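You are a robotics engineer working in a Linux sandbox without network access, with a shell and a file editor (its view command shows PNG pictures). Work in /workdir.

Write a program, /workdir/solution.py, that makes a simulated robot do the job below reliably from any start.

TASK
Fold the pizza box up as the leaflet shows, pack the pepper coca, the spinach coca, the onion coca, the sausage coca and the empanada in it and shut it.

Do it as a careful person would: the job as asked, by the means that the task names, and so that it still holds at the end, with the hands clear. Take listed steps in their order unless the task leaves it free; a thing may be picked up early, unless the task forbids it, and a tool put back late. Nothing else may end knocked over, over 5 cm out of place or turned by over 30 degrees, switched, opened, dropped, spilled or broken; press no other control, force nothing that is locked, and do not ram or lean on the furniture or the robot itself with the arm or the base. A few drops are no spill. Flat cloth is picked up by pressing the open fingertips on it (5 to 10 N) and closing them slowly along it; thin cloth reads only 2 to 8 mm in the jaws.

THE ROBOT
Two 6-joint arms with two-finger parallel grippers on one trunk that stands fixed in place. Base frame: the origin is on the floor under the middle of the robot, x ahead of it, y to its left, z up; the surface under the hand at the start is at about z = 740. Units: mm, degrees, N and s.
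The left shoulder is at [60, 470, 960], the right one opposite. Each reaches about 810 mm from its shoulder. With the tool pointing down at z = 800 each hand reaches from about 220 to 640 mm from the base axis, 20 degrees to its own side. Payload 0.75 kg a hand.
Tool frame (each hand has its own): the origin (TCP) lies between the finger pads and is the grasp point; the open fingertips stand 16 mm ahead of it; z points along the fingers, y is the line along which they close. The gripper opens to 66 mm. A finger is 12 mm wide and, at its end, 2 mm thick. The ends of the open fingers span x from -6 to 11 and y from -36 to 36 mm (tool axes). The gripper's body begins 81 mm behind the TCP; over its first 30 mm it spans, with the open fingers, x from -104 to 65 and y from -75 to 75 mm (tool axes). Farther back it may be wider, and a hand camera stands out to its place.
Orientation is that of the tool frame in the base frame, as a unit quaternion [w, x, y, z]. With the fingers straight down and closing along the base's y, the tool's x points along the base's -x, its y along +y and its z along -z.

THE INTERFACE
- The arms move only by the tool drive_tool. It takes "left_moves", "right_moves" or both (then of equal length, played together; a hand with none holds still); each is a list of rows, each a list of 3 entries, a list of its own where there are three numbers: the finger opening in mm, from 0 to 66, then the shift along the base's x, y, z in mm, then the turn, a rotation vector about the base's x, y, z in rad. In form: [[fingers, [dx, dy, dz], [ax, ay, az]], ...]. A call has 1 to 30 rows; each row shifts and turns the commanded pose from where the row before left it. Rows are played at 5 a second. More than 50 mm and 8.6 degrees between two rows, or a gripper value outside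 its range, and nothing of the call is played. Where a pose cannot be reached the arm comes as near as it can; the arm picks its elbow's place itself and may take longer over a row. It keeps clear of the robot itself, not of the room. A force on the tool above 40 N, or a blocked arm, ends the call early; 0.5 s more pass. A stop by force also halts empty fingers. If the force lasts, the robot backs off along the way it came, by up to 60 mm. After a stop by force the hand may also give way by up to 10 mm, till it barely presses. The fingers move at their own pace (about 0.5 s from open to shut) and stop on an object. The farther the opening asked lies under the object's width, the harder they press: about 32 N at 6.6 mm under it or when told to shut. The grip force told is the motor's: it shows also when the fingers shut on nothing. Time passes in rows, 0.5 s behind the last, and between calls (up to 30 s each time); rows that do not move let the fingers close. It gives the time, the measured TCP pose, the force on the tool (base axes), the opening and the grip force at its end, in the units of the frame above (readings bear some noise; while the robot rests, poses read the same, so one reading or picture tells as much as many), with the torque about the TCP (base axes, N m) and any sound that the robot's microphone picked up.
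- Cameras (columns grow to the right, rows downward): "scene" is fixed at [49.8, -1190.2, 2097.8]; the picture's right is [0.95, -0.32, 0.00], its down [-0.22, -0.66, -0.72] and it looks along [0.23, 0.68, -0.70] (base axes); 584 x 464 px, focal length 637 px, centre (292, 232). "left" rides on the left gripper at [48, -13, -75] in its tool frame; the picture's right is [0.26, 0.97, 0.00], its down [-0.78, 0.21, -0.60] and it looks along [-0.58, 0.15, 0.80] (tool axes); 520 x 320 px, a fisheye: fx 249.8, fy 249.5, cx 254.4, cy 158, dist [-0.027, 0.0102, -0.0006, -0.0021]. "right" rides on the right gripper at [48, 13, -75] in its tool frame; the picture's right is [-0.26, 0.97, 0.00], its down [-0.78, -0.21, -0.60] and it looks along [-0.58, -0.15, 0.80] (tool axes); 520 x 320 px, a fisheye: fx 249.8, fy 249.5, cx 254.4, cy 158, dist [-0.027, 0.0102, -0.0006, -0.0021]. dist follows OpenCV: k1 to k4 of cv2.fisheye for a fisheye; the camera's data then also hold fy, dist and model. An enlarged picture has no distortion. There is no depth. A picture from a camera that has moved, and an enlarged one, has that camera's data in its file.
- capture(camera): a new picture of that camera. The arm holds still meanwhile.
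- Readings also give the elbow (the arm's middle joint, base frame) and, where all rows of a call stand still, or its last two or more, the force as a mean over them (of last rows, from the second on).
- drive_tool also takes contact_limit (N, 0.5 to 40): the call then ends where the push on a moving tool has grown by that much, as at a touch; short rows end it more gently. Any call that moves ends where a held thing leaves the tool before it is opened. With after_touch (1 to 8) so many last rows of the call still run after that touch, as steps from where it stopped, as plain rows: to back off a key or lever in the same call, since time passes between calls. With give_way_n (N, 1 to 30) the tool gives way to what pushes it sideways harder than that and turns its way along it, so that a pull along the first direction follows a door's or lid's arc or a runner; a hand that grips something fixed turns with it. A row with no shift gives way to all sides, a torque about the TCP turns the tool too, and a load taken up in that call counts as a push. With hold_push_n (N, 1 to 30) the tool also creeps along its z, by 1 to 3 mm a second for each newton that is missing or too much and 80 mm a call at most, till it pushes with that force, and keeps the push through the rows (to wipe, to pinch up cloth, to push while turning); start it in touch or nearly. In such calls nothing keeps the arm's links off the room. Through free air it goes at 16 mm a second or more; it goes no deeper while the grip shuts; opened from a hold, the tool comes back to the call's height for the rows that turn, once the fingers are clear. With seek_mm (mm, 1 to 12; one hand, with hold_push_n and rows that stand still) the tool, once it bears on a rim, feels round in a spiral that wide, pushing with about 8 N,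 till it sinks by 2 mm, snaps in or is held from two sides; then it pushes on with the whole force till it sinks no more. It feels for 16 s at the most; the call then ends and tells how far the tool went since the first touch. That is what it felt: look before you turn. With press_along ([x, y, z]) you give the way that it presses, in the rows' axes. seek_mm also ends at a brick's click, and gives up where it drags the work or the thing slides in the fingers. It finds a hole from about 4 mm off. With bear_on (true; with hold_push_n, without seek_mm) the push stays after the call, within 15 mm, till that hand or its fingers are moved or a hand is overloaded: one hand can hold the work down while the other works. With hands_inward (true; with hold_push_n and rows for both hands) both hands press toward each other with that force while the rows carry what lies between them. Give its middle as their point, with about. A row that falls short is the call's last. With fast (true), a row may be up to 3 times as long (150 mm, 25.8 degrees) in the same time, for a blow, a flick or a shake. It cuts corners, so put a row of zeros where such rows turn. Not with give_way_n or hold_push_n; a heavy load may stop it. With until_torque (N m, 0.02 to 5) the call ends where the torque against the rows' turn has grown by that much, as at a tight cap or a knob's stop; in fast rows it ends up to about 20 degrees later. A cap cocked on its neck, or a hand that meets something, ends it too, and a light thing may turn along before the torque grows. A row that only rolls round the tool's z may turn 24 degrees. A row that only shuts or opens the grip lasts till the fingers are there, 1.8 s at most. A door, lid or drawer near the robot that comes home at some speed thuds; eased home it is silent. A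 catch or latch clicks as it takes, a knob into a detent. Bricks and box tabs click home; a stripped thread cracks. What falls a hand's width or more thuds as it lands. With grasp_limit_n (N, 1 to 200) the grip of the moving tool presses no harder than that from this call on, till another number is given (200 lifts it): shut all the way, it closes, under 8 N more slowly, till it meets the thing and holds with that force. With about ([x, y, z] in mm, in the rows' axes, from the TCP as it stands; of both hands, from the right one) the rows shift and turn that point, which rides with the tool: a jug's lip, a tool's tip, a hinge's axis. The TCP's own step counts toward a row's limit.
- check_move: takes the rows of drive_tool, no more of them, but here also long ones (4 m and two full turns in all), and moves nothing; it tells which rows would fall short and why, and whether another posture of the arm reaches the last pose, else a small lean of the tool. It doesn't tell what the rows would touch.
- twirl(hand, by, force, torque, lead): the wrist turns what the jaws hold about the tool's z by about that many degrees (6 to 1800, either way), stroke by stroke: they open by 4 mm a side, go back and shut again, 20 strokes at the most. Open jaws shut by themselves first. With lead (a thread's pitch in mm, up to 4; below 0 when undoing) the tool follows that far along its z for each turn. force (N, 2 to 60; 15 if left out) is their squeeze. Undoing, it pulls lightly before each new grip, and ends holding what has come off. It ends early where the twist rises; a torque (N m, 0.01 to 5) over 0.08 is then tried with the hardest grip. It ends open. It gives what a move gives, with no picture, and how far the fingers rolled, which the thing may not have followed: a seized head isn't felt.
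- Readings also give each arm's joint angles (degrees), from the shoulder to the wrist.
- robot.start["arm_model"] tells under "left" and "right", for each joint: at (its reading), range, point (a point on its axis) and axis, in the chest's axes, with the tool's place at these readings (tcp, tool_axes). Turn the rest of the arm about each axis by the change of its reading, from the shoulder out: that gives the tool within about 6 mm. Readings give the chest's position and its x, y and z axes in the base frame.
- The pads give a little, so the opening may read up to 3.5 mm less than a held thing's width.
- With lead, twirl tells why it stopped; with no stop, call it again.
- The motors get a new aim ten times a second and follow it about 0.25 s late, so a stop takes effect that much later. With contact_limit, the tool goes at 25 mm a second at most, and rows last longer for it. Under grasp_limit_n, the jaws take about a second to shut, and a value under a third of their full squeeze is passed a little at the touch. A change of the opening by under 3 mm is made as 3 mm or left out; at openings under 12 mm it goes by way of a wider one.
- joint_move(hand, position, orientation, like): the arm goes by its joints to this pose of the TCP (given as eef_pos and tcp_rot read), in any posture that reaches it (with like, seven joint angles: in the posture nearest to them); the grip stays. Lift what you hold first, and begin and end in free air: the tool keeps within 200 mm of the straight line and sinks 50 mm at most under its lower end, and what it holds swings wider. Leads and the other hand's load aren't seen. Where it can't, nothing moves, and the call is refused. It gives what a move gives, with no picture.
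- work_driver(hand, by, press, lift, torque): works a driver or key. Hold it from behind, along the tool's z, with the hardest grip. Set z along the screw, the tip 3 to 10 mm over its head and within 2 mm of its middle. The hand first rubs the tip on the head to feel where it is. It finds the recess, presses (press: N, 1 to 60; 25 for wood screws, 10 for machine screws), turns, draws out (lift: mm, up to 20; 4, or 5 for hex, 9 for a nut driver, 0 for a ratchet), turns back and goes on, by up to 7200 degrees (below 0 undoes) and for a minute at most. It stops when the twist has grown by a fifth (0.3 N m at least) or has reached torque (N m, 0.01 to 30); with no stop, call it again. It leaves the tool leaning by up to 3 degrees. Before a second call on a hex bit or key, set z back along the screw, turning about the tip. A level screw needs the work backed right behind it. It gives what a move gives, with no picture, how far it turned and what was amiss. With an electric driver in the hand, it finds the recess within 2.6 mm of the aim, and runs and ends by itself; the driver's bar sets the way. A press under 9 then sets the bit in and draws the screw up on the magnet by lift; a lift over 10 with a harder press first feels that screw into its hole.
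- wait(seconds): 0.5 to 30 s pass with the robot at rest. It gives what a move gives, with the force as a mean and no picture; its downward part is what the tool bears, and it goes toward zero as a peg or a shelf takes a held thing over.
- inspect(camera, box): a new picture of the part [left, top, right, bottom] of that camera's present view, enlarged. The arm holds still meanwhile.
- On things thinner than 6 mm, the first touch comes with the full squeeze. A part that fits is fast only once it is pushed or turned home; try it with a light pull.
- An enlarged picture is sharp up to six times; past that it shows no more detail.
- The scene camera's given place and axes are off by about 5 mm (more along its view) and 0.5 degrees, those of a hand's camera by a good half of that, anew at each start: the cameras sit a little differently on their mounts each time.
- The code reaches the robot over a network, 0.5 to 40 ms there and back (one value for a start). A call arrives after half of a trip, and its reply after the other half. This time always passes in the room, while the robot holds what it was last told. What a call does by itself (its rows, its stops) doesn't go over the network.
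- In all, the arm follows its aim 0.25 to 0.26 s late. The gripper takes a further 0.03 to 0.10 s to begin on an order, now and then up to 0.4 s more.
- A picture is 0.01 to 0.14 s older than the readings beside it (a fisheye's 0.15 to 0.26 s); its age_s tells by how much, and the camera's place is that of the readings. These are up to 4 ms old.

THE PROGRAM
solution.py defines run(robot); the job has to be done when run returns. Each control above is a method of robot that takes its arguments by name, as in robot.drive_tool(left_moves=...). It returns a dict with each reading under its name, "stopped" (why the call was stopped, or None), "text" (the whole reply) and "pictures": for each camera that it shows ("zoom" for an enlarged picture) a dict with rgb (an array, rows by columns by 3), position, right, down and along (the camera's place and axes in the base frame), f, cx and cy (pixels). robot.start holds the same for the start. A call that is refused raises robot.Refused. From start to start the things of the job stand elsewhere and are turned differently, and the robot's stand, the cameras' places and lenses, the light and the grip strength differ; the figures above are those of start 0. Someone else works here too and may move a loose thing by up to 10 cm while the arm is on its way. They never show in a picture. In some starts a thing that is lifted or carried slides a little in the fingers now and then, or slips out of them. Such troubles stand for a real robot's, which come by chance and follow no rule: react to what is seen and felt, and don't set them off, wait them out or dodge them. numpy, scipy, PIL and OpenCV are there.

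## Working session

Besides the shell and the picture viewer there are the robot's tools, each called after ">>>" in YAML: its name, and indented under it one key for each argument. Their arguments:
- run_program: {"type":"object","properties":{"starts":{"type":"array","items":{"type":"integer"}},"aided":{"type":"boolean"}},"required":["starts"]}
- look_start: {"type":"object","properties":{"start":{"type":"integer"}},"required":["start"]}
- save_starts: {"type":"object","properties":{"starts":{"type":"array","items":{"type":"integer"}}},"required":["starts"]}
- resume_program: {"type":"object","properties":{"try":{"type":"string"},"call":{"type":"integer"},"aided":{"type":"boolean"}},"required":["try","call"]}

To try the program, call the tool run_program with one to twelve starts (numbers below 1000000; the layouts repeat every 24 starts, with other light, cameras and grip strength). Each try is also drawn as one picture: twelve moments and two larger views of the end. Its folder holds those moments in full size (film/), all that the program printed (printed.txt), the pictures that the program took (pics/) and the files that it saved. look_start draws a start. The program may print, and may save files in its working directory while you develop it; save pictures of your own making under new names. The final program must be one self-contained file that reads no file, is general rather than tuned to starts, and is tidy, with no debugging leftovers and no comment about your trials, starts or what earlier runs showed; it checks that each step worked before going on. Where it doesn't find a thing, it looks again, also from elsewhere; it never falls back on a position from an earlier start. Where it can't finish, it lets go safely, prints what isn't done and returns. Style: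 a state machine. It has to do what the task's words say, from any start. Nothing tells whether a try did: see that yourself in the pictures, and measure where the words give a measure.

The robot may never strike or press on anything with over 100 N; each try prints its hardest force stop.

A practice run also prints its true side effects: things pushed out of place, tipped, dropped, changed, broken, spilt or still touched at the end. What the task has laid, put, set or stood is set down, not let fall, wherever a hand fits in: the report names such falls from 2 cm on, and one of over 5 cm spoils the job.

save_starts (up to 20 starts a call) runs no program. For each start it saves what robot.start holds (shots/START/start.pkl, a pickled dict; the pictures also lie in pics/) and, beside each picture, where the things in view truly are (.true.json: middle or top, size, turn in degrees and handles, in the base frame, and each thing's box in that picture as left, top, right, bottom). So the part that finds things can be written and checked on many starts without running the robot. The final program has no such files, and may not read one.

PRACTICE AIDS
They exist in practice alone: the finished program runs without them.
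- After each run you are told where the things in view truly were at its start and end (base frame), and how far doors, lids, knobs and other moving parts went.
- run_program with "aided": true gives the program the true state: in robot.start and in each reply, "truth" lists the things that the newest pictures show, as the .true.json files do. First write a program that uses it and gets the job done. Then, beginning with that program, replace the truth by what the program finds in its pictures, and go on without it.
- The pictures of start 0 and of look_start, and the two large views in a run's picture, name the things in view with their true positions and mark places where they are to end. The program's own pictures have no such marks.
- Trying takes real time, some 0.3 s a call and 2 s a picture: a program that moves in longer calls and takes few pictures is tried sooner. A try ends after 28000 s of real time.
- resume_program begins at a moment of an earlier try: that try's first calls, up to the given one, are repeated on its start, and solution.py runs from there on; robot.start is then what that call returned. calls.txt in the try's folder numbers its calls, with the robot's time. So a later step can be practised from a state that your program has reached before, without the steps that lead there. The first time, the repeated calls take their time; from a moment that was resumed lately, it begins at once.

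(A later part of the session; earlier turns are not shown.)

View /workdir/runs/003_start1/pics/001_zoom.png

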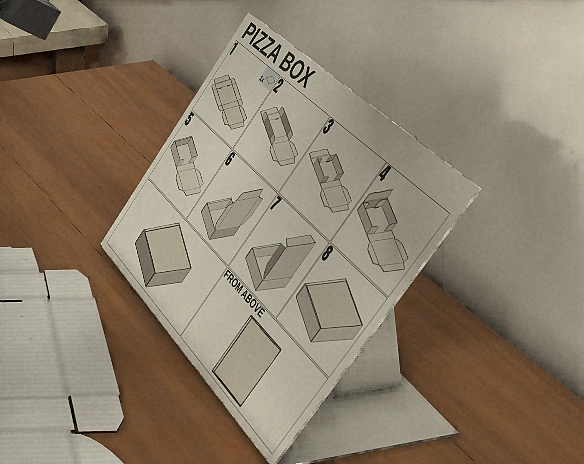

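View /workdir/runs/003_start1/pics/005_zoom.png

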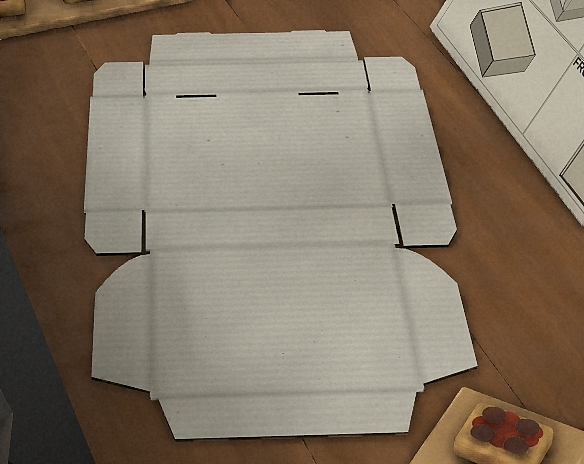

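View /workdir/runs/003_start1/film.png

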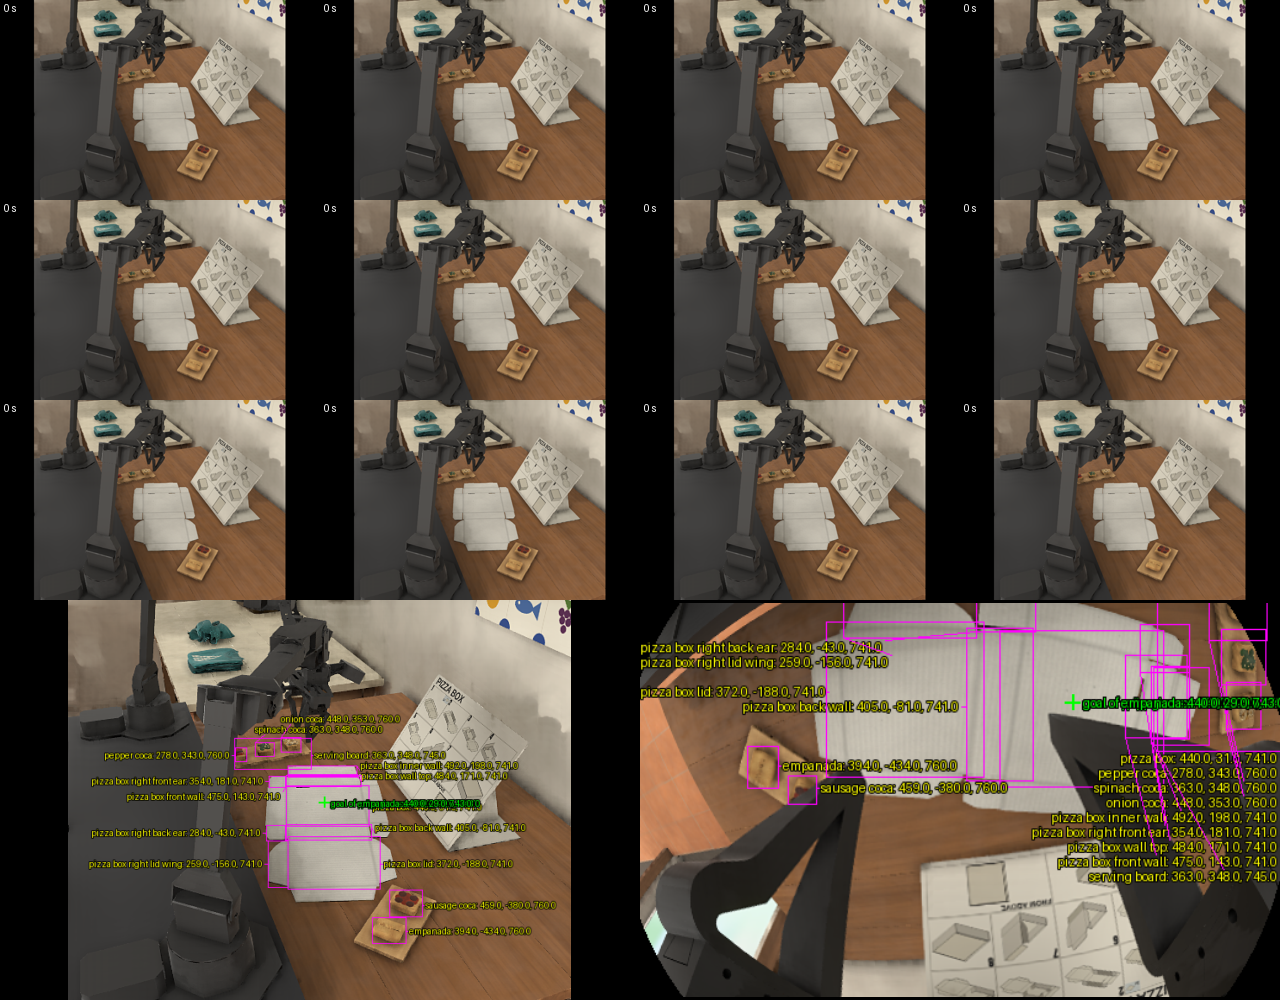

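```bash
cd /workdir; cat > solution.py <<'EOF'
import numpy as np, json
from scipy.spatial.transform import Rotation as Rot
def pose(r,h):
    q=r[h+'_tcp_rot']; return np.array(r[h+'_eef_pos']), Rot.from_quat([q[1],q[2],q[3],q[0]])
def show(r,h):
    p,R=pose(r,h); print(h,r['time'],p,np.round(np.degrees((R*DOWN.inv()).as_rotvec()),2),r[h+'_contact_force'],r[h+'_width'],r['stopped'],r[h+'_joint angles'])
DOWN=Rot.from_quat([0,1,0,0])
def run(robot):
    r=robot.start
    h='right'
    show(r,h)
    p,R=pose(r,h)
    def go(p0,R0,p1,R1,w=66):
        d=np.array(p1)-p0; a=(R1*R0.inv()).as_rotvec()
        n=int(max(np.linalg.norm(d)/30,np.degrees(np.linalg.norm(a))/6))+1
        return robot.drive_tool(right_moves=[[w,list(d/n),list(a/n)]]*n)
    p1=np.array([560,-20,1000.]); R1=Rot.from_rotvec([0,-0.35,0])*DOWN
    r=go(p,R,p1,R1); show(r,h); print(r['text']); print(r.keys(), r['pictures'].keys())
    for i in range(3):
        r=robot.drive_tool(right_moves=[[66,[0,0,0],[0,0,0]]]*2); show(r,h)
    r=robot.capture(camera='right')
    r=robot.inspect(camera='right', box=[130,60,390,220])
    r=robot.inspect(camera='right', box=[130,160,390,320])
    p2=np.array([400,-20,950.]); R2=Rot.from_rotvec([0,0.4,0])*DOWN
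    r=go(p1,R1,p2,R2); show(r,h)
    r=robot.capture(camera='right')
    r=robot.drive_tool(right_moves=[[0,[0,0,0],[0,0,0]]]*2); show(r,h)
    r=robot.capture(camera='right')
    print(r['text'])
    print(r['truth'])
EOF
```

```text
(no output)
```

>>> run_program:
  starts: [1]
  aided: true

```text
start 1: the program ran to its end; ended at 8 s after 11 calls; force stops 0; side effects: none; picture: runs/004_start1/film.png
truly, at the start (base frame, mm): pizza box middle [440.0, 31.0, 741.0], turned 163.0 degrees; pepper coca middle [278.0, 343.0, 760.0], turned -92.0 degrees; pizza box inside top [440.0, 29.0, 743.0], turned 163.0 degrees; spinach coca middle [363.0, 348.0, 760.0], turned -93.0 degrees; onion coca middle [448.0, 353.0, 760.0], turned -83.0 degrees; sausage coca middle [459.0, -380.0, 760.0], turned 130.0 degrees; empanada middle [394.0, -434.0, 760.0], turned 133.0 degrees; pizza box inner wall middle [492.0, 198.0, 741.0], turned to -0.0 degrees (shut 90.0, open 0.0); pizza box right front ear middle [354.0, 181.0, 741.0], turned to -0.0 degrees (shut 90.0, open 0.0); pizza box wall top middle [484.0, 171.0, 741.0], turned to -0.0 degrees (shut 90.0, open 0.0); pizza box front wall middle [475.0, 143.0, 741.0], turned to -0.0 degrees (shut 90.0, open 0.0); serving board middle [363.0, 348.0, 745.0], turned -87.0 degrees; pizza box back wall middle [405.0, -81.0, 741.0], turned to -0.0 degrees (shut 90.0, open 0.0); pizza box lid middle [372.0, -188.0, 741.0], turned to 0.0 degrees (shut 90.0, open 0.0); pizza box right back ear middle [284.0, -43.0, 741.0], turned to 0.0 degrees (shut 90.0, open 0.0); pizza box right lid wing middle [259.0, -156.0, 741.0], turned to 0.0 degrees (shut 90.0, open 0.0)
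truly, at the end (base frame, mm): pizza box middle [440.0, 31.0, 741.0], turned 163.0 degrees; pepper coca middle [278.0, 343.0, 760.0], turned -92.0 degrees; pizza box inside top [440.0, 29.0, 743.0], turned 163.0 degrees; spinach coca middle [363.0, 348.0, 760.0], turned -93.0 degrees; onion coca middle [448.0, 353.0, 760.0], turned -83.0 degrees; sausage coca middle [459.0, -380.0, 760.0], turned 130.0 degrees; empanada middle [394.0, -434.0, 760.0], turned 133.0 degrees; pizza box right back ear middle [284.0, -43.0, 741.0], turned to 0.0 degrees (shut 90.0, open 0.0); pizza box back wall middle [405.0, -81.0, 741.0], turned to -0.0 degrees (shut 90.0, open 0.0); pizza box right lid wing middle [259.0, -156.0, 741.0], turned to 0.0 degrees (shut 90.0, open 0.0); pizza box right side middle [319.0, 69.0, 741.0], turned to 0.0 degrees (shut 90.0, open 0.0); pizza box lid middle [372.0, -188.0, 741.0], turned to 0.0 degrees (shut 90.0, open 0.0); pizza box inner wall middle [492.0, 198.0, 741.0], turned to -0.0 degrees (shut 90.0, open 0.0); pizza box right front ear middle [354.0, 181.0, 741.0], turned to -0.0 degrees (shut 90.0, open 0.0); pizza box wall top middle [484.0, 171.0, 741.0], turned to -0.0 degrees (shut 90.0, open 0.0); pizza box front wall middle [475.0, 143.0, 741.0], turned to -0.0 degrees (shut 90.0, open 0.0)
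truly, parts that move: pizza box inner wall turns from 90 (shut) to 0 (open) degrees: -0 at the start, -0 to -0 on the way, -0 at the end; pizza box right front ear turns from 90 (shut) to 0 (open) degrees: -0 at the start, -0 to -0 on the way, -0 at the end; pizza box wall top turns from 90 (shut) to 0 (open) degrees: -0 at the start, -0 to -0 on the way, -0 at the end; pizza box front wall turns from 90 (shut) to 0 (open) degrees: -0 at the start, -0 to -0 on the way, -0 at the end; pizza box back wall turns from 90 (shut) to 0 (open) degrees: -0 at the start, -0 to -0 on the way, -0 at the end; pizza box lid turns from 90 (shut) to 0 (open) degrees: 0 at the start, 0 to 0 on the way, 0 at the end; pizza box right back ear turns from 90 (shut) to 0 (open) degrees: 0 at the start, 0 to 0 on the way, 0 at the end; pizza box right lid wing turns from 90 (shut) to 0 (open) degrees: 0 at the start, 0 to 0 on the way, 0 at the end
92.0, 'tilt': 0, 'foot_top_z': [750.0, 770.0]}, {'name': 'pizza box inside', 'top': [440.0, 29.0, 743.0], 'size': [176.0, 146.0], 'yaw': 163.0}, {'name': 'spinach coca', 'centre': [363.0, 348.0, 760.0], 'size': [56.0, 46.0, 20.0], 'yaw': -93.0, 'tilt': 0, 'foot_top_z': [750.0, 770.0]}, {'name': 'onion coca', 'centre': [448.0, 353.0, 760.0], 'size': [56.0, 46.0, 20.0], 'yaw': -83.0, 'tilt': 0, 'foot_top_z': [750.0, 770.0]}, {'name': 'sausage coca', 'centre': [459.0, -380.0, 760.0], 'size': [56.0, 46.0, 20.0], 'yaw': 130.0, 'tilt': 0, 'foot_top_z': [750.0, 770.0]}, {'name': 'empanada', 'centre': [394.0, -434.0, 760.0], 'size': [56.0, 46.0, 20.0], 'yaw': 133.0, 'tilt': 0, 'foot_top_z': [750.0, 770.0]}, {'name': 'pizza box right back ear', 'centre': [284.0, -43.0, 741.0], 'handles': [[282.0, -65.0, 741.0]], 'moves': 'turns', 'axis': [-0.95, 0.3, 0.0],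 'pivot': [292.0, -15.0, 741.0], 'now': 0.0, 'shut_open': [90.0, 0.0]}, {'name': 'pizza box back wall', 'centre': [405.0, -81.0, 741.0], 'moves': 'turns', 'axis': [-0.95, 0.3, 0.0], 'pivot': [413.0, -56.0, 741.0], 'now': -0.0, 'shut_open': [90.0, 0.0]}, {'name': 'pizza box right lid wing', 'centre': [259.0, -156.0, 741.0], 'handles': [[241.0, -163.0, 741.0]], 'moves': 'turns', 'axis': [0.3, 0.95, 0.0], 'pivot': [279.0, -159.0, 741.0], 'now': 0.0, 'shut_open': [90.0, 0.0]}, {'name': 'pizza box right side', 'centre': [319.0, 69.0, 741.0], 'moves': 'turns', 'axis': [0.3, 0.95, 0.0], 'pivot': [343.0, 61.0, 741.0], 'now': 0.0, 'shut_open': [90.0, 0.0]}, {'name': 'pizza box lid', 'centre': [372.0, -188.0, 741.0], 'moves': 'turns', 'axis': [-0.95, 0.3, 0.0], 'pivot': [398.0, -105.0, 741.0], 'now': 0.0, 'shut_open': [90.0, 0.0]}, {'name': 'pizza box inner wall', 'centre': [492.0, 198.0, 741.0], 'handles': [[497.0, 214.0, 741.0]], 'moves': 'turns', 'axis': [0.95, -0.3, 0.0], 'pivot': [485.0, 174.0, 741.0], 'now': -0.0, 'shut_open': [90.0, 0.0]}, {'name': 'pizza box right front ear', 'centre': [354.0, 181.0, 741.0], 'handles': [[365.0, 201.0, 741.0]], 'moves': 'turns', 'axis': [0.95, -0.3, 0.0], 'pivot': [344.0, 153.0, 741.0], 'now': -0.0, 'shut_open': [90.0, 0.0]}, {'name': 'pizza box wall top', 'centre': [484.0, 171.0, 741.0], 'moves': 'turns', 'axis': [0.95, -0.3, 0.0], 'pivot': [483.0, 167.0, 741.0], 'now': -0.0, 'shut_open': [90.0, 0.0]}, {'name': 'pizza box front wall', 'centre': [475.0, 143.0, 741.0], 'moves': 'turns', 'axis': [0.95, -0.3, 0.0], 'pivot': [467.0, 118.0, 741.0], 'now': -0.0, 'shut_open': [90.0, 0.0]}]
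```

```bash
cd /workdir; cut -c1-330 runs/004_start1/printed.txt; ls runs/004_start1/pics; cat runs/004_start1/calls.txt
```

```text
right 0.0 [ 337.4 -102.2 1040.6] [-0.8   0.46  0.34] [-0.3, 0.8, 0.0] 65.9 None [53.0, 21.4, 0.0, 64.2, 0.0, 95.3, 52.6]
right 1.8 [ 458.9  -57.1 1013.7] [ -0.57 -10.33   0.34] [-3.7, -3.7, 0.0] 65.9 None [48.8, 52.3, 0.0, 15.3, -8.4, 105.8, 45.7]
time: 1.8
left_eef_pos: [423.2, 246.7, 1006.6]
left_tcp_rot: [-0.006, 0.002, 1.0, 0.004]
left_contact_force: [0.2, 0.5, -0.3]
left_moment: [-0.08, -0.06, 0.02]
left_width: 65.9
left_grip_force: 0.0
left_joint angles: [31.6, 14.1, 0.0, 81.7, 0.0, 85.1, 31.4]
left_elbow: [171.0, 402.0, 1237.0]
right_eef_pos: [458.9, -57.1, 1013.7]
right_tcp_rot: [0.09, -0.003, 0.996, -0.005]
right_contact_force: [-3.7, -3.7, 0.0]
right_moment: [0.16, -0.07, 0.02]
right_width: 65.9
right_grip_force: 0.1
right_joint angles: [48.8, 52.3, 0.0, 15.3, -8.4, 105.8, 45.7]
right_elbow: [240.1, -264.1, 1096.1]
right hand out of reach, approached as far as the arm can: row 6 (row 6: the arm is stretched; short by 27.0 mm and 2.0 degrees)
right joints allow a turn about the tool's z of: [130.0, -220.0]
chest position: [0.0, 0.1, 960.1]
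chest axes: [[1.0, 0.0, 0.0], [0.0, 1.0, 0.0], [0.0, 0.0, 1.0]]
dict_keys(['stopped', 'text', 'time', 'left_eef_pos', 'left_tcp_rot', 'left_contact_force', 'left_moment', 'left_width', 'left_grip_force', 'left_joint angles', 'left_elbow', 'right_eef_pos', 'right_tcp_rot', 'right_contact_force', 'right_moment', 'right_width', 'right_grip_force', 'right_joint angles', 'right_elbow', 'right han
right 2.7 [ 459.7  -56.2 1016.6] [ -0.11 -10.67   0.34] [-3.3, -3.3, -0.5] 65.9 None [48.8, 52.4, 0.0, 14.6, -8.4, 105.8, 45.7]
right 3.6 [ 459.8  -56.2 1016.7] [ -0.11 -10.67   0.34] [-3.4, -3.0, -0.8] 65.9 None [48.8, 52.4, 0.0, 14.6, -8.4, 105.8, 45.7]
right 4.5 [ 459.8  -56.2 1016.7] [ -0.11 -10.67   0.34] [-2.4, -3.8, -0.6] 65.9 None [48.8, 52.4, 0.0, 14.6, -8.4, 105.8, 45.7]
right 6.7 [303.5 -57.5 958. ] [-1.04 32.16 -0.46] [8.9, 10.9, 0.3] 65.9 None [49.9, 41.6, 0.0, 51.8, 24.7, 107.8, 53.5]
right 8.0 [303.  -57.7 958.4] [-1.05 32.3  -0.46] [6.0, 6.7, -0.5] 0.0 None [49.9, 41.5, 0.0, 51.9, 24.8, 107.7, 53.5]
taken
[{'name': 'pizza box', 'centre': [440.0, 31.0, 741.0], 'size': [203.0, 183.0, 3.0], 'yaw': 163.0, 'tilt': 0, 'foot_top_z': [740.0, 743.0]}, {'name': 'pepper coca', 'centre': [278.0, 343.0, 760.0], 'size': [56.0, 46.0, 20.0], 'yaw': -92.0, 'tilt': 0, 'foot_top_z': [750.0, 770.0]}, {'name': 'pizza box inside', 'top': [440.0, 29.0,
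000_left.json
000_left.png
000_right.json
000_right.png
000_scene.json
000_scene.png
005_right.json
005_right.png
006_zoom.json
006_zoom.png
007_zoom.json
007_zoom.png
010_right.json
010_right.png
012_right.json
012_right.png
1 1.8 s drive_tool
2 2.7 s drive_tool
3 3.6 s drive_tool
4 4.5 s drive_tool
5 4.5 s capture
6 4.5 s inspect
7 4.6 s inspect
8 6.7 s drive_tool
9 6.7 s capture
10 8.0 s drive_tool
11 8.1 s capture
```

```bash
cd /workdir; cat > mont.py <<'EOF'
import sys, cv2, numpy as np
# usage: mont.py out cols scale files...
out,cols,sc=sys.argv[1],int(sys.argv[2]),float(sys.argv[3])
ims=[]
for f in sys.argv[4:]:
    im=cv2.imread(f); im=cv2.resize(im,None,fx=sc,fy=sc,interpolation=cv2.INTER_CUBIC if sc>1 else cv2.INTER_AREA)
    cv2.putText(im,f.split('/')[-1][:-4],(3,14),0,0.5,(0,255,255),1); ims.append(im)
H=max(i.shape[0] for i in ims); W=max(i.shape[1] for i in ims)
rows=(len(ims)+cols-1)//cols
m=np.zeros((H*rows,W*cols,3),np.uint8)
for k,i in enumerate(ims): m[k//cols*H:k//cols*H+i.shape[0],k%cols*W:k%cols*W+i.shape[1]]=i
cv2.imwrite(out,m)
EOF
P=runs/004_start1/pics; python3 mont.py view/a.png 2 1.3 $P/005_right.png $P/007_zoom.png $P/010_right.png $P/012_right.png; cat $P/007_zoom.json
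```

```text
{"position": [399.0, -43.3, 1080.4], "right": [0.2471, 0.9679, 0.0454], "down": [0.6521, -0.2007, 0.7311], "along": [0.7167, -0.1511, -0.6808], "f": 368.8, "cx": 245.3, "cy": 94.2, "age_s": 0.191}
```

View /workdir/view/a.png

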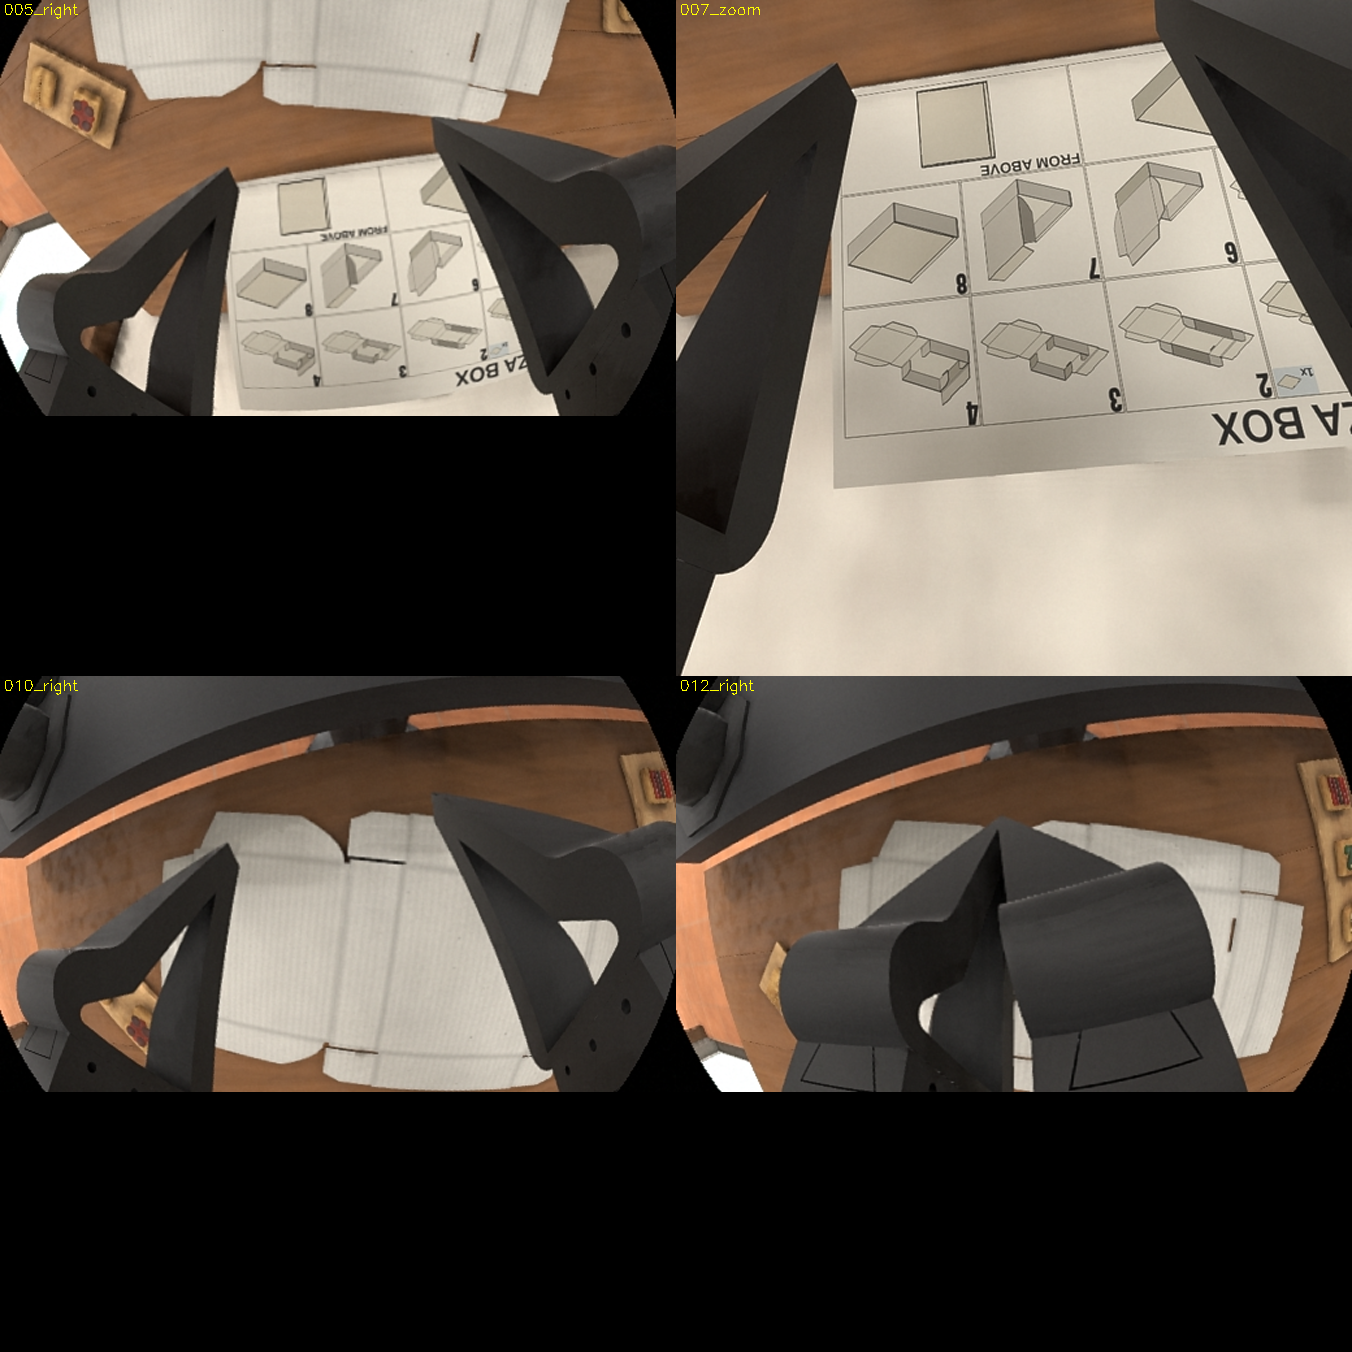

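```bash
cd /workdir; cat > solution.py <<'EOF'
def run(robot):
    for b in [[100,190,165,242],[140,160,205,212],[170,130,235,182],[105,230,170,282],[150,205,215,257],[180,180,245,232],[205,155,270,207],[145,250,210,302],[205,200,270,252]]:
        r=robot.inspect(camera='scene', box=b)
EOF
```

```text
(no output)
```

>>> run_program:
  starts: [6]

```text
start 6: the program ran to its end; ended at 0 s after 9 calls; force stops 0; side effects: none; picture: runs/005_start6/film.png
truly, at the start (base frame, mm): pizza box middle [412.0, 163.0, 741.0], turned 148.0 degrees; pepper coca middle [677.0, 493.0, 760.0], turned 88.0 degrees; pizza box inside top [411.0, 162.0, 743.0], turned 148.0 degrees; spinach coca middle [592.0, 489.0, 760.0], turned 87.0 degrees; onion coca middle [507.0, 485.0, 760.0], turned 97.0 degrees; sausage coca middle [425.0, -382.0, 760.0], turned -134.0 degrees; empanada middle [486.0, -442.0, 760.0], turned -131.0 degrees; pizza box left lid wing middle [387.0, -96.0, 741.0], turned to 0.0 degrees (shut 90.0, open 0.0); pizza box lid middle [290.0, -31.0, 741.0], turned to -0.0 degrees (shut 90.0, open 0.0); pizza box lid flap middle [233.0, -122.0, 741.0], turned to 0.0 degrees (shut 90.0, open 0.0); pizza box back wall middle [350.0, 64.0, 741.0], turned to -0.0 degrees (shut 90.0, open 0.0); pizza box left back ear middle [457.0, -3.0, 741.0], turned to 0.0 degrees (shut 90.0, open 0.0); pizza box right lid wing middle [189.0, 28.0, 741.0], turned to 0.0 degrees (shut 90.0, open 0.0); pizza box right back ear middle [242.0, 132.0, 741.0], turned to 0.0 degrees (shut 90.0, open 0.0); pizza box left side middle [520.0, 96.0, 741.0], turned to 0.0 degrees (shut 90.0, open 0.0); pizza box right side middle [304.0, 231.0, 741.0],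 turned to 0.0 degrees (shut 90.0, open 0.0)
truly, at the end (base frame, mm): pizza box middle [412.0, 163.0, 741.0], turned 148.0 degrees; pepper coca middle [677.0, 493.0, 760.0], turned 88.0 degrees; pizza box inside top [411.0, 162.0, 743.0], turned 148.0 degrees; spinach coca middle [592.0, 489.0, 760.0], turned 87.0 degrees; onion coca middle [507.0, 485.0, 760.0], turned 97.0 degrees; sausage coca middle [425.0, -382.0, 760.0], turned -134.0 degrees; empanada middle [486.0, -442.0, 760.0], turned -131.0 degrees; pizza box left lid wing middle [387.0, -96.0, 741.0], turned to 0.0 degrees (shut 90.0, open 0.0); pizza box lid middle [290.0, -31.0, 741.0], turned to -0.0 degrees (shut 90.0, open 0.0); pizza box lid flap middle [233.0, -122.0, 741.0], turned to 0.0 degrees (shut 90.0, open 0.0); pizza box back wall middle [350.0, 64.0, 741.0], turned to -0.0 degrees (shut 90.0, open 0.0); pizza box left back ear middle [457.0, -3.0, 741.0], turned to 0.0 degrees (shut 90.0, open 0.0); pizza box right lid wing middle [189.0, 28.0, 741.0], turned to 0.0 degrees (shut 90.0, open 0.0); pizza box right back ear middle [242.0, 132.0, 741.0], turned to 0.0 degrees (shut 90.0, open 0.0); pizza box left side middle [520.0, 96.0, 741.0], turned to 0.0 degrees (shut 90.0, open 0.0); pizza box right side middle [304.0, 231.0, 741.0], turned to 0.0 degrees (shut 90.0, open 0.0)
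truly, parts that move: pizza box left lid wing turns from 90 (shut) to 0 (open) degrees: 0 at the start, 0 to 0 on the way, 0 at the end; pizza box lid turns from 90 (shut) to 0 (open) degrees: -0 at the start, -0 to -0 on the way, -0 at the end; pizza box lid flap turns from 90 (shut) to 0 (open) degrees: 0 at the start, 0 to 0 on the way, 0 at the end; pizza box back wall turns from 90 (shut) to 0 (open) degrees: -0 at the start, -0 to -0 on the way, -0 at the end; pizza box left back ear turns from 90 (shut) to 0 (open) degrees: 0 at the start, 0 to 0 on the way, 0 at the end; pizza box right lid wing turns from 90 (shut) to 0 (open) degrees: 0 at the start, 0 to 0 on the way, 0 at the end; pizza box right back ear turns from 90 (shut) to 0 (open) degrees: 0 at the start, 0 to 0 on the way, 0 at the end; pizza box left side turns from 90 (shut) to 0 (open) degrees: 0 at the start, 0 to 0 on the way, 0 at the end
```

```bash
cd /workdir; P=runs/005_start6/pics; python3 mont.py view/a.png 3 0.9 $P/00[1-9]_zoom.png
```

```text
(no output)
```

View /workdir/view/a.png

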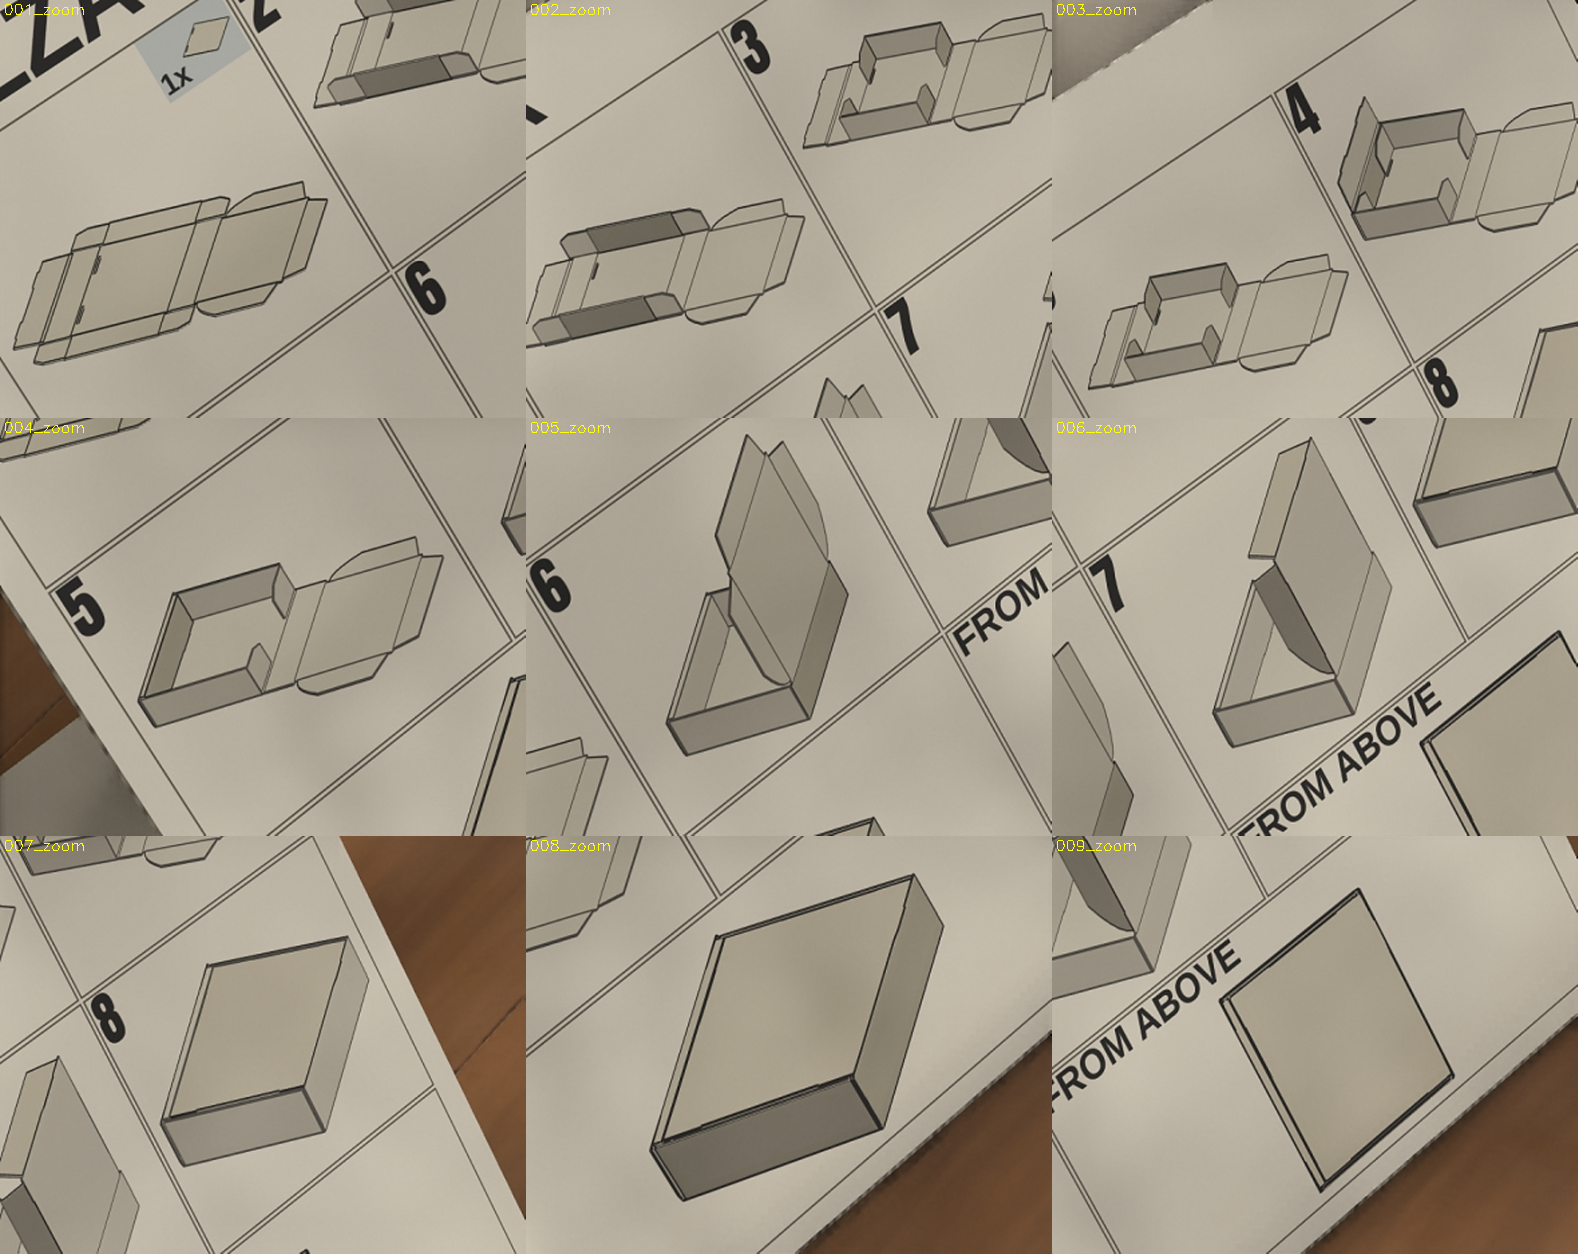

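```bash
cd /workdir; pip list 2>/dev/null | head -40; which gcc g++; python3 - <<'EOF'
import json, numpy as np, collections, cv2
acc=collections.defaultdict(list)
for i in range(24):
    T={}
    for c in ['scene','left','right']:
        for t in json.load(open(f'shots/{i}/pics/000_{c}.true.json'))['things']: T[t['name']]=t
    b=T['pizza box']; c=np.array(b['centre'])
    far=[n for n in ['pizza box lid','pizza box inner wall'] if n in T]
    v=np.zeros(2)
    for n in far:
        d=(np.array(T[n]['centre'])-c)[:2]; v+= d if 'lid' in n else -d
    v/=np.linalg.norm(v); R=np.array([[v[1],-v[0],0],[v[0],v[1],0],[0,0,1]])
    for n,t in T.items():
        if 'pivot' in t:
            acc[n].append(np.r_[R@(np.array(t['centre'])-c),R@(np.array(t['pivot'])-c),R@np.array(t['axis']), R@(np.array(t['handles'][0])-c) if 'handles' in t else np.zeros(3)])
for n in sorted(acc): print(n[10:].ljust(16),len(acc[n]),np.round(np.mean(acc[n],0),1).tolist())
# rectify
P='runs/003_start1/pics/005_zoom'
cam=json.load(open(P+'.json')); im=cv2.imread(P+'.png')
yaw=np.radians(163.2); U=np.array([np.cos(yaw),np.sin(yaw),0]); V=np.array([-np.sin(yaw),np.cos(yaw),0])
s=2.4
vv,uu=np.meshgrid(np.arange(-230,400,1/s),np.arange(-180,180,1/s))
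X=np.array([440,31,743.])+uu[...,None]*U+vv[...,None]*V-np.array(cam['position'])
z=X@cam['along']; px=cam['f']*(X@cam['right'])/z+cam['cx']; py=cam['f']*(X@cam['down'])/z+cam['cy']
o=cv2.remap(im,px.astype('f'),py.astype('f'),cv2.INTER_CUBIC)
for v in range(-200,400,50): cv2.putText(o,str(v),(int((v+230)*s),12),0,0.4,(0,255,255)); cv2.line(o,(int((v+230)*s),0),(int((v+230)*s),20),(0,255,255))
for u in range(-150,180,50): cv2.putText(o,str(u),(0,int((u+180)*s)),0,0.4,(0,255,255)); cv2.line(o,(0,int((u+180)*s)),(20,int((u+180)*s)),(0,255,255))
cv2.imwrite('view/a.png',o)
EOF
```

```text
back wall        20 [0.0, 117.2, -0.0, -0.1, 91.6, -0.0, 1.0, -0.0, 0.0, 0.0, 0.0, 0.0]
front wall       16 [0.0, -117.2, 0.0, -0.0, -91.6, 0.0, -1.0, 0.0, 0.0, 0.0, 0.0, 0.0]
inner wall       19 [0.0, -174.5, -0.1, -0.0, -149.2, -0.1, -1.0, 0.0, 0.0, 0.2, -191.8, -0.1]
left back ear    11 [-127.2, 116.8, -0.1, -127.9, 88.2, -0.1, 1.0, 0.0, 0.0, -117.1, 138.7, -0.1]
left front ear   10 [-126.9, -117.5, -0.1, -127.8, -88.2, -0.1, -1.0, -0.0, 0.0, -116.8, -140.2, -0.1]
left lid wing    7 [-117.1, 232.5, 0.0, -97.0, 229.4, 0.0, -0.0, 1.0, 0.0, -132.3, 244.3, 0.0]
left side        10 [-127.1, -0.2, 0.0, -101.6, 0.0, 0.0, -0.0, 1.0, 0.0, 0.0, 0.0, 0.0]
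lid              19 [0.0, 229.3, -0.1, 0.1, 142.7, -0.1, 1.0, -0.0, 0.0, 0.0, 0.0, 0.0]
lid flap         6 [0.2, 336.6, -0.2, 0.2, 315.6, -0.2, 1.0, 0.0, 0.0, 0.0, 350.7, -0.2]
right back ear   20 [127.0, 116.7, -0.0, 127.6, 88.3, -0.0, 1.0, -0.0, 0.0, 122.7, 138.8, -0.0]
right front ear  18 [127.0, -117.4, 0.0, 127.7, -88.0, 0.0, -1.0, 0.0, 0.0, 122.9, -140.1, 0.0]
right lid wing   19 [116.9, 232.7, -0.1, 97.0, 229.4, -0.1, -0.0, -1.0, 0.0, 132.0, 244.5, -0.1]
right side       16 [127.2, 0.2, -0.1, 101.5, 0.1, 0.0, 0.0, -1.0, 0.0, 0.0, 0.0, 0.0]
wall top         19 [-0.0, -146.2, -0.1, -0.0, -142.6, -0.1, -1.0, 0.0, 0.0, 0.0, 0.0, 0.0]which: no gcc in (/usr/local/sbin:/usr/local/bin:/usr/sbin:/usr/bin:/sbin:/bin)
which: no g++ in (/usr/local/sbin:/usr/local/bin:/usr/sbin:/usr/bin:/sbin:/bin)
```

View /workdir/view/a.png

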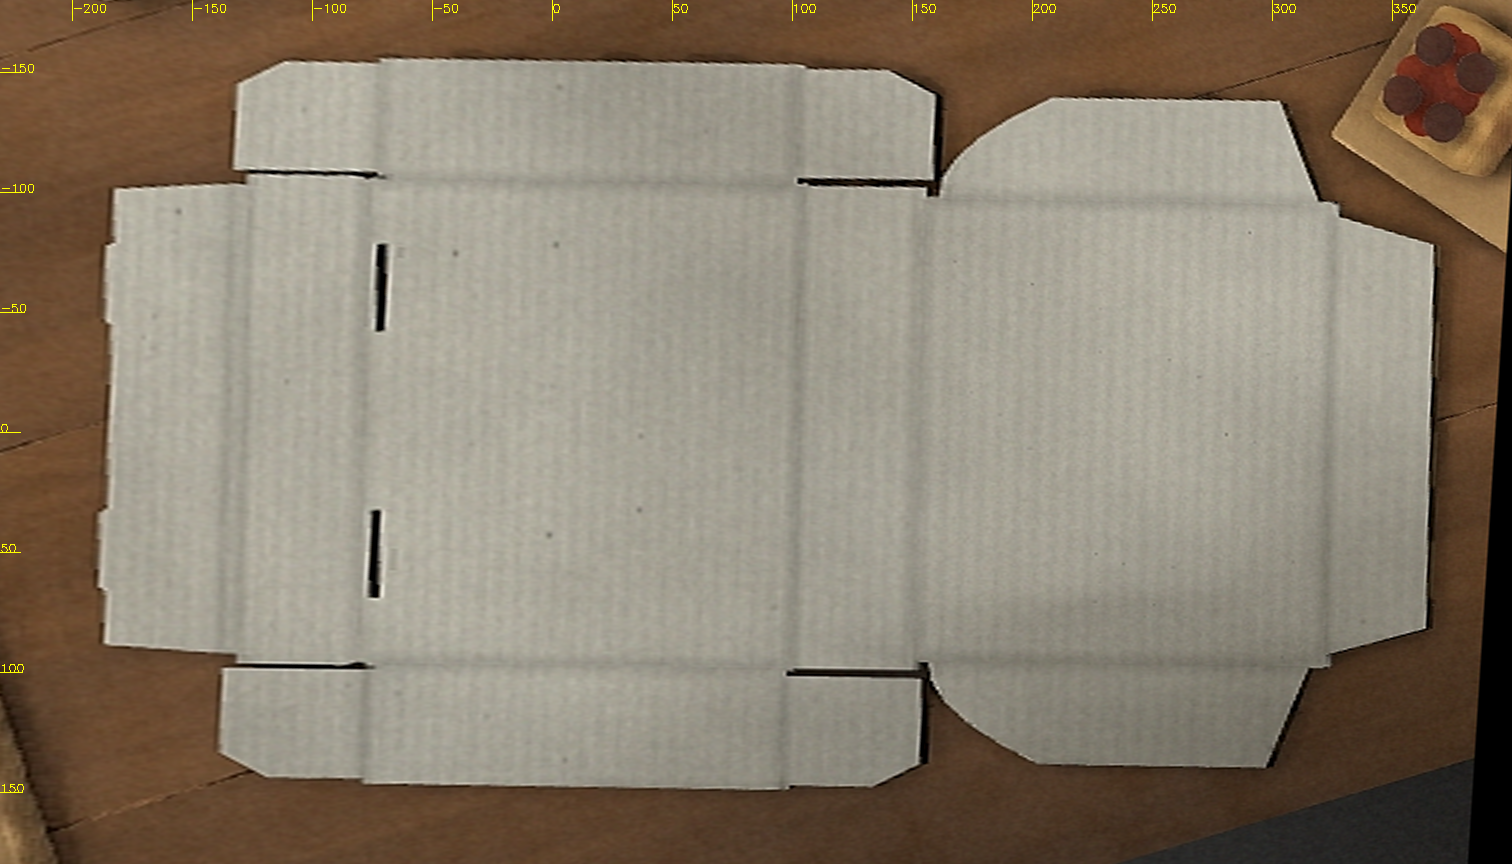

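```bash
cd /workdir; mkdir -p dev
cat > dev/lib0.py <<'EOF'
import numpy as np, cv2
from scipy.spatial.transform import Rotation as Rot
np.set_printoptions(precision=1, suppress=True, linewidth=200)
def rv(v): return Rot.from_rotvec(np.asarray(v,float)).as_matrix()
def logR(R): return Rot.from_matrix(R).as_rotvec()
def unit(v): v=np.asarray(v,float); return v/np.linalg.norm(v)
def rad(a): return np.radians(a)
DOWN=np.diag([-1.,1,-1]); Z=np.array([0,0,1.])
def frame(z,y):
    z=unit(z); y=np.asarray(y,float); y=unit(y-z*(y@z)); return np.c_[np.cross(y,z),y,z]
class Kin:
    def __init__(s,m,chest=(0,0,960.)):
        k=[0,1,3,4,5,6]
        s.at=np.array(m['at'])[k]; s.rng=np.array(m['range'])[k]; s.pt=np.array(m['point'])[k]+chest
        s.ax=np.array([unit(m['axis'][i]) for i in k]); s.p0=np.array(m['tcp'])+chest
        u,_,vt=np.linalg.svd(np.array(m['tool_axes']).T); s.R0=u@vt
    def fk(s,q,full=False):
        R=np.eye(3); t=np.zeros(3); P=[];A=[]
        for i in range(6):
            P.append(R@s.pt[i]+t); A.append(R@s.ax[i])
            Ri=cv2.Rodrigues(s.ax[i]*rad(q[i]-s.at[i]))[0]
            t=t+R@(s.pt[i]-Ri@s.pt[i]); R=R@Ri
        p=R@s.p0+t
        if full: return p,R@s.R0,np.array(P),np.array(A)
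        return p,R@s.R0
    def ik(s,p,R,q0,it=40):
        q=np.array(q0,float)
        for _ in range(it):
            pp,RR,P,A=s.fk(q,True)
            e=np.r_[p-pp,200*cv2.Rodrigues(R@RR.T)[0].ravel()]
            if np.linalg.norm(e)<0.3: break
            J=np.r_[np.cross(A,pp-P).T,200*A.T]
            d=np.degrees(J.T@np.linalg.solve(J@J.T+100*np.eye(6),e))
            d*=min(1,15/max(abs(d).max(),1e-9)); q=np.clip(q+d,s.rng[:,0],s.rng[:,1])
        return q,np.linalg.norm(e)
class Rig:
    def __init__(s,robot):
        s.robot=robot; s.r=robot.start; s.cmd={}; s.w={}; s.T={}; s.n=0
        for h in ('left','right'): s.cmd[h]=s.pose(h); s.w[h]=66. if s.r[h+'_width']>60 else (0. if s.r[h+'_width']<2 else s.r[h+'_width'])
        s.note(s.r)
    def note(s,r):
        if 'left_eef_pos' in r: s.r=r
        for t in r.get('truth',[]) or []: s.T[t['name'].replace('pizza box ','')]=t
        s.last=r
        return r
    def pose(s,h):
        q=s.r[h+'_tcp_rot']; return np.array(s.r[h+'_eef_pos'],float), Rot.from_quat([q[1],q[2],q[3],q[0]]).as_matrix()
    def q(s,h): return np.array(s.r[h+'_joint angles'])[[0,1,3,4,5,6]]
    def F(s,h): return np.array(s.r[h+'_contact_force'])
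    def rows(s,h,way,step,turn):
        p,R=s.cmd[h]; w=s.w[h]; out=[]
        for wp in way:
            p1=p if wp[0] is None else np.array(wp[0],float); R1=R if len(wp)<2 or wp[1] is None else wp[1]; w=wp[2] if len(wp)>2 else w
            d=p1-p; a=logR(R1@R.T); n=max(1,int(np.ceil(max(np.linalg.norm(d)/step,np.degrees(np.linalg.norm(a))/turn))))
            out+=[[float(w),(d/n).tolist(),(a/n).tolist()]]*n; p,R=p1,R1
        return out
    def go(s,left=None,right=None,step=30,turn=7,**kw):
        rows={h:s.rows(h,w,step,turn) for h,w in (('left',left),('right',right)) if w}
        n=max(map(len,rows.values()))
        for h in rows: rows[h]+=[[rows[h][-1][0],[0,0,0],[0,0,0]]]*(n-len(rows[h]))
        for i in range(0,n,30):
            r=s.note(s.robot.drive_tool(**{h+'_moves':v[i:i+30] for h,v in rows.items()},**kw)); s.n+=1
            for h,v in rows.items():
                p,R=s.cmd[h]
                for w,d,a in v[i:i+30]: p=p+d; R=rv(a)@R
                s.cmd[h]=(p,R); s.w[h]=w
                if r['stopped'] or any(k.startswith(h+' hand out') for k in r): s.cmd[h]=s.pose(h)
            if r['stopped']: break
        return r
    def mv(s,h,*way,**kw): return s.go(**{h:list(way)},**kw)
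    def show(s,h,tag=''):
        p,R=s.pose(h); c,C=s.cmd[h]
        ex=[l for l in s.r['text'].split('\n') if not l.startswith(('left_','right_','time','chest','left joints','right joints'))]
        print(s.n,tag,h[0],p,'e',p-c,np.degrees(logR(R@C.T)),'F',s.F(h),'w',s.r[h+'_width'],ex if ex else '')
    def ang(s):
        short=lambda n:''.join(w[0] for w in n.split()).upper()
        print('    box',s.T['pizza box']['centre'],s.T['pizza box']['yaw'],s.T['pizza box']['tilt'],' '.join(f"{short(n)}={t['now']:.0f}" for n,t in s.T.items() if 'now' in t and abs(t['now'])>0.4))
    def cap(s,cam): s.n+=1; return s.note(s.robot.capture(camera=cam))['pictures'][cam]
    def zoom(s,p,size=300):
        c=s.scene; X=np.array(p)-c['position']; z=X@c['along']; x=c['f']*(X@c['right'])/z+c['cx']; y=c['f']*(X@c['down'])/z+c['cy']; r=c['f']*size/z/2
        s.n+=1
        return s.note(s.robot.inspect(camera='scene',box=[int(max(0,x-r)),int(max(0,y-r*.8)),int(min(584,x+r)),int(min(464,y+r*.8))]))['pictures']['zoom']
    def box(s):
        b=s.T['pizza box']; s.C=np.r_[b['centre'][:2],740.]; s.B=rv(Z*rad(b['yaw'])); s.U,s.V=s.B[:,0],s.B[:,1]
    def W(s,u,v,z): return s.C+s.B@np.array([u,v,z],float)
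EOF
cat > dev/e1.py <<'EOF'
def run(robot):
    g=Rig(robot); g.scene=robot.start['pictures']['scene']; g.box()
    h='right'
    p=np.array([330,-150,830.]); ray=unit(p-g.scene['position']); print(ray)
    side=unit(np.cross(ray,Z)); up=np.cross(side,ray)
    g.mv(h,(p,frame(-Z,side*np.sign(side[1]+1e-3)))); g.show(h); g.zoom(p+[0,0,50],260)
    g.mv(h,(p,frame(-Z,np.cross(Z,side)))); g.show(h); g.zoom(p+[0,0,50],260)
    g.mv(h,(p,DOWN,0)); g.show(h)
    p=np.array([330,-150,765.])
    g.mv(h,(p,)); g.show(h)
    for i in range(8):
        p[2]-=3; g.mv(h,(p.copy(),)); g.show(h,'down')
    g.mv(h,(None,)); g.show(h,'still')
    g.note(robot.wait(seconds=3)); g.show(h,'wait')
    for i in range(8):
        p[2]+=3; g.mv(h,(p.copy(),)); g.show(h,'up')
    g.mv(h,(p+[0,0,10],));g.show(h)
    g.mv(h,(p-[0,0,30],),contact_limit=4,step=3);g.show(h,'touch')
    g.mv(h,(None,)); g.show(h,'still')
    g.mv(h,(g.cmd[h][0]+[0,0,20],));g.show(h,'up20')
    g.mv(h,(g.cmd[h][0]-[0,0,17],));g.show(h,'dn17')
    g.mv(h,(None,),(None,),(None,),(None,),(None,),hold_push_n=8,bear_on=True);g.show(h,'bear')
    g.note(robot.wait(seconds=2)); g.show(h,'wait')
    g.mv(h,(g.cmd[h][0]+[0,0,30],));g.show(h,'up30')
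    print('.'*1500)
EOF
cat dev/lib0.py dev/e1.py > solution.py
```

```text
(no output)
```

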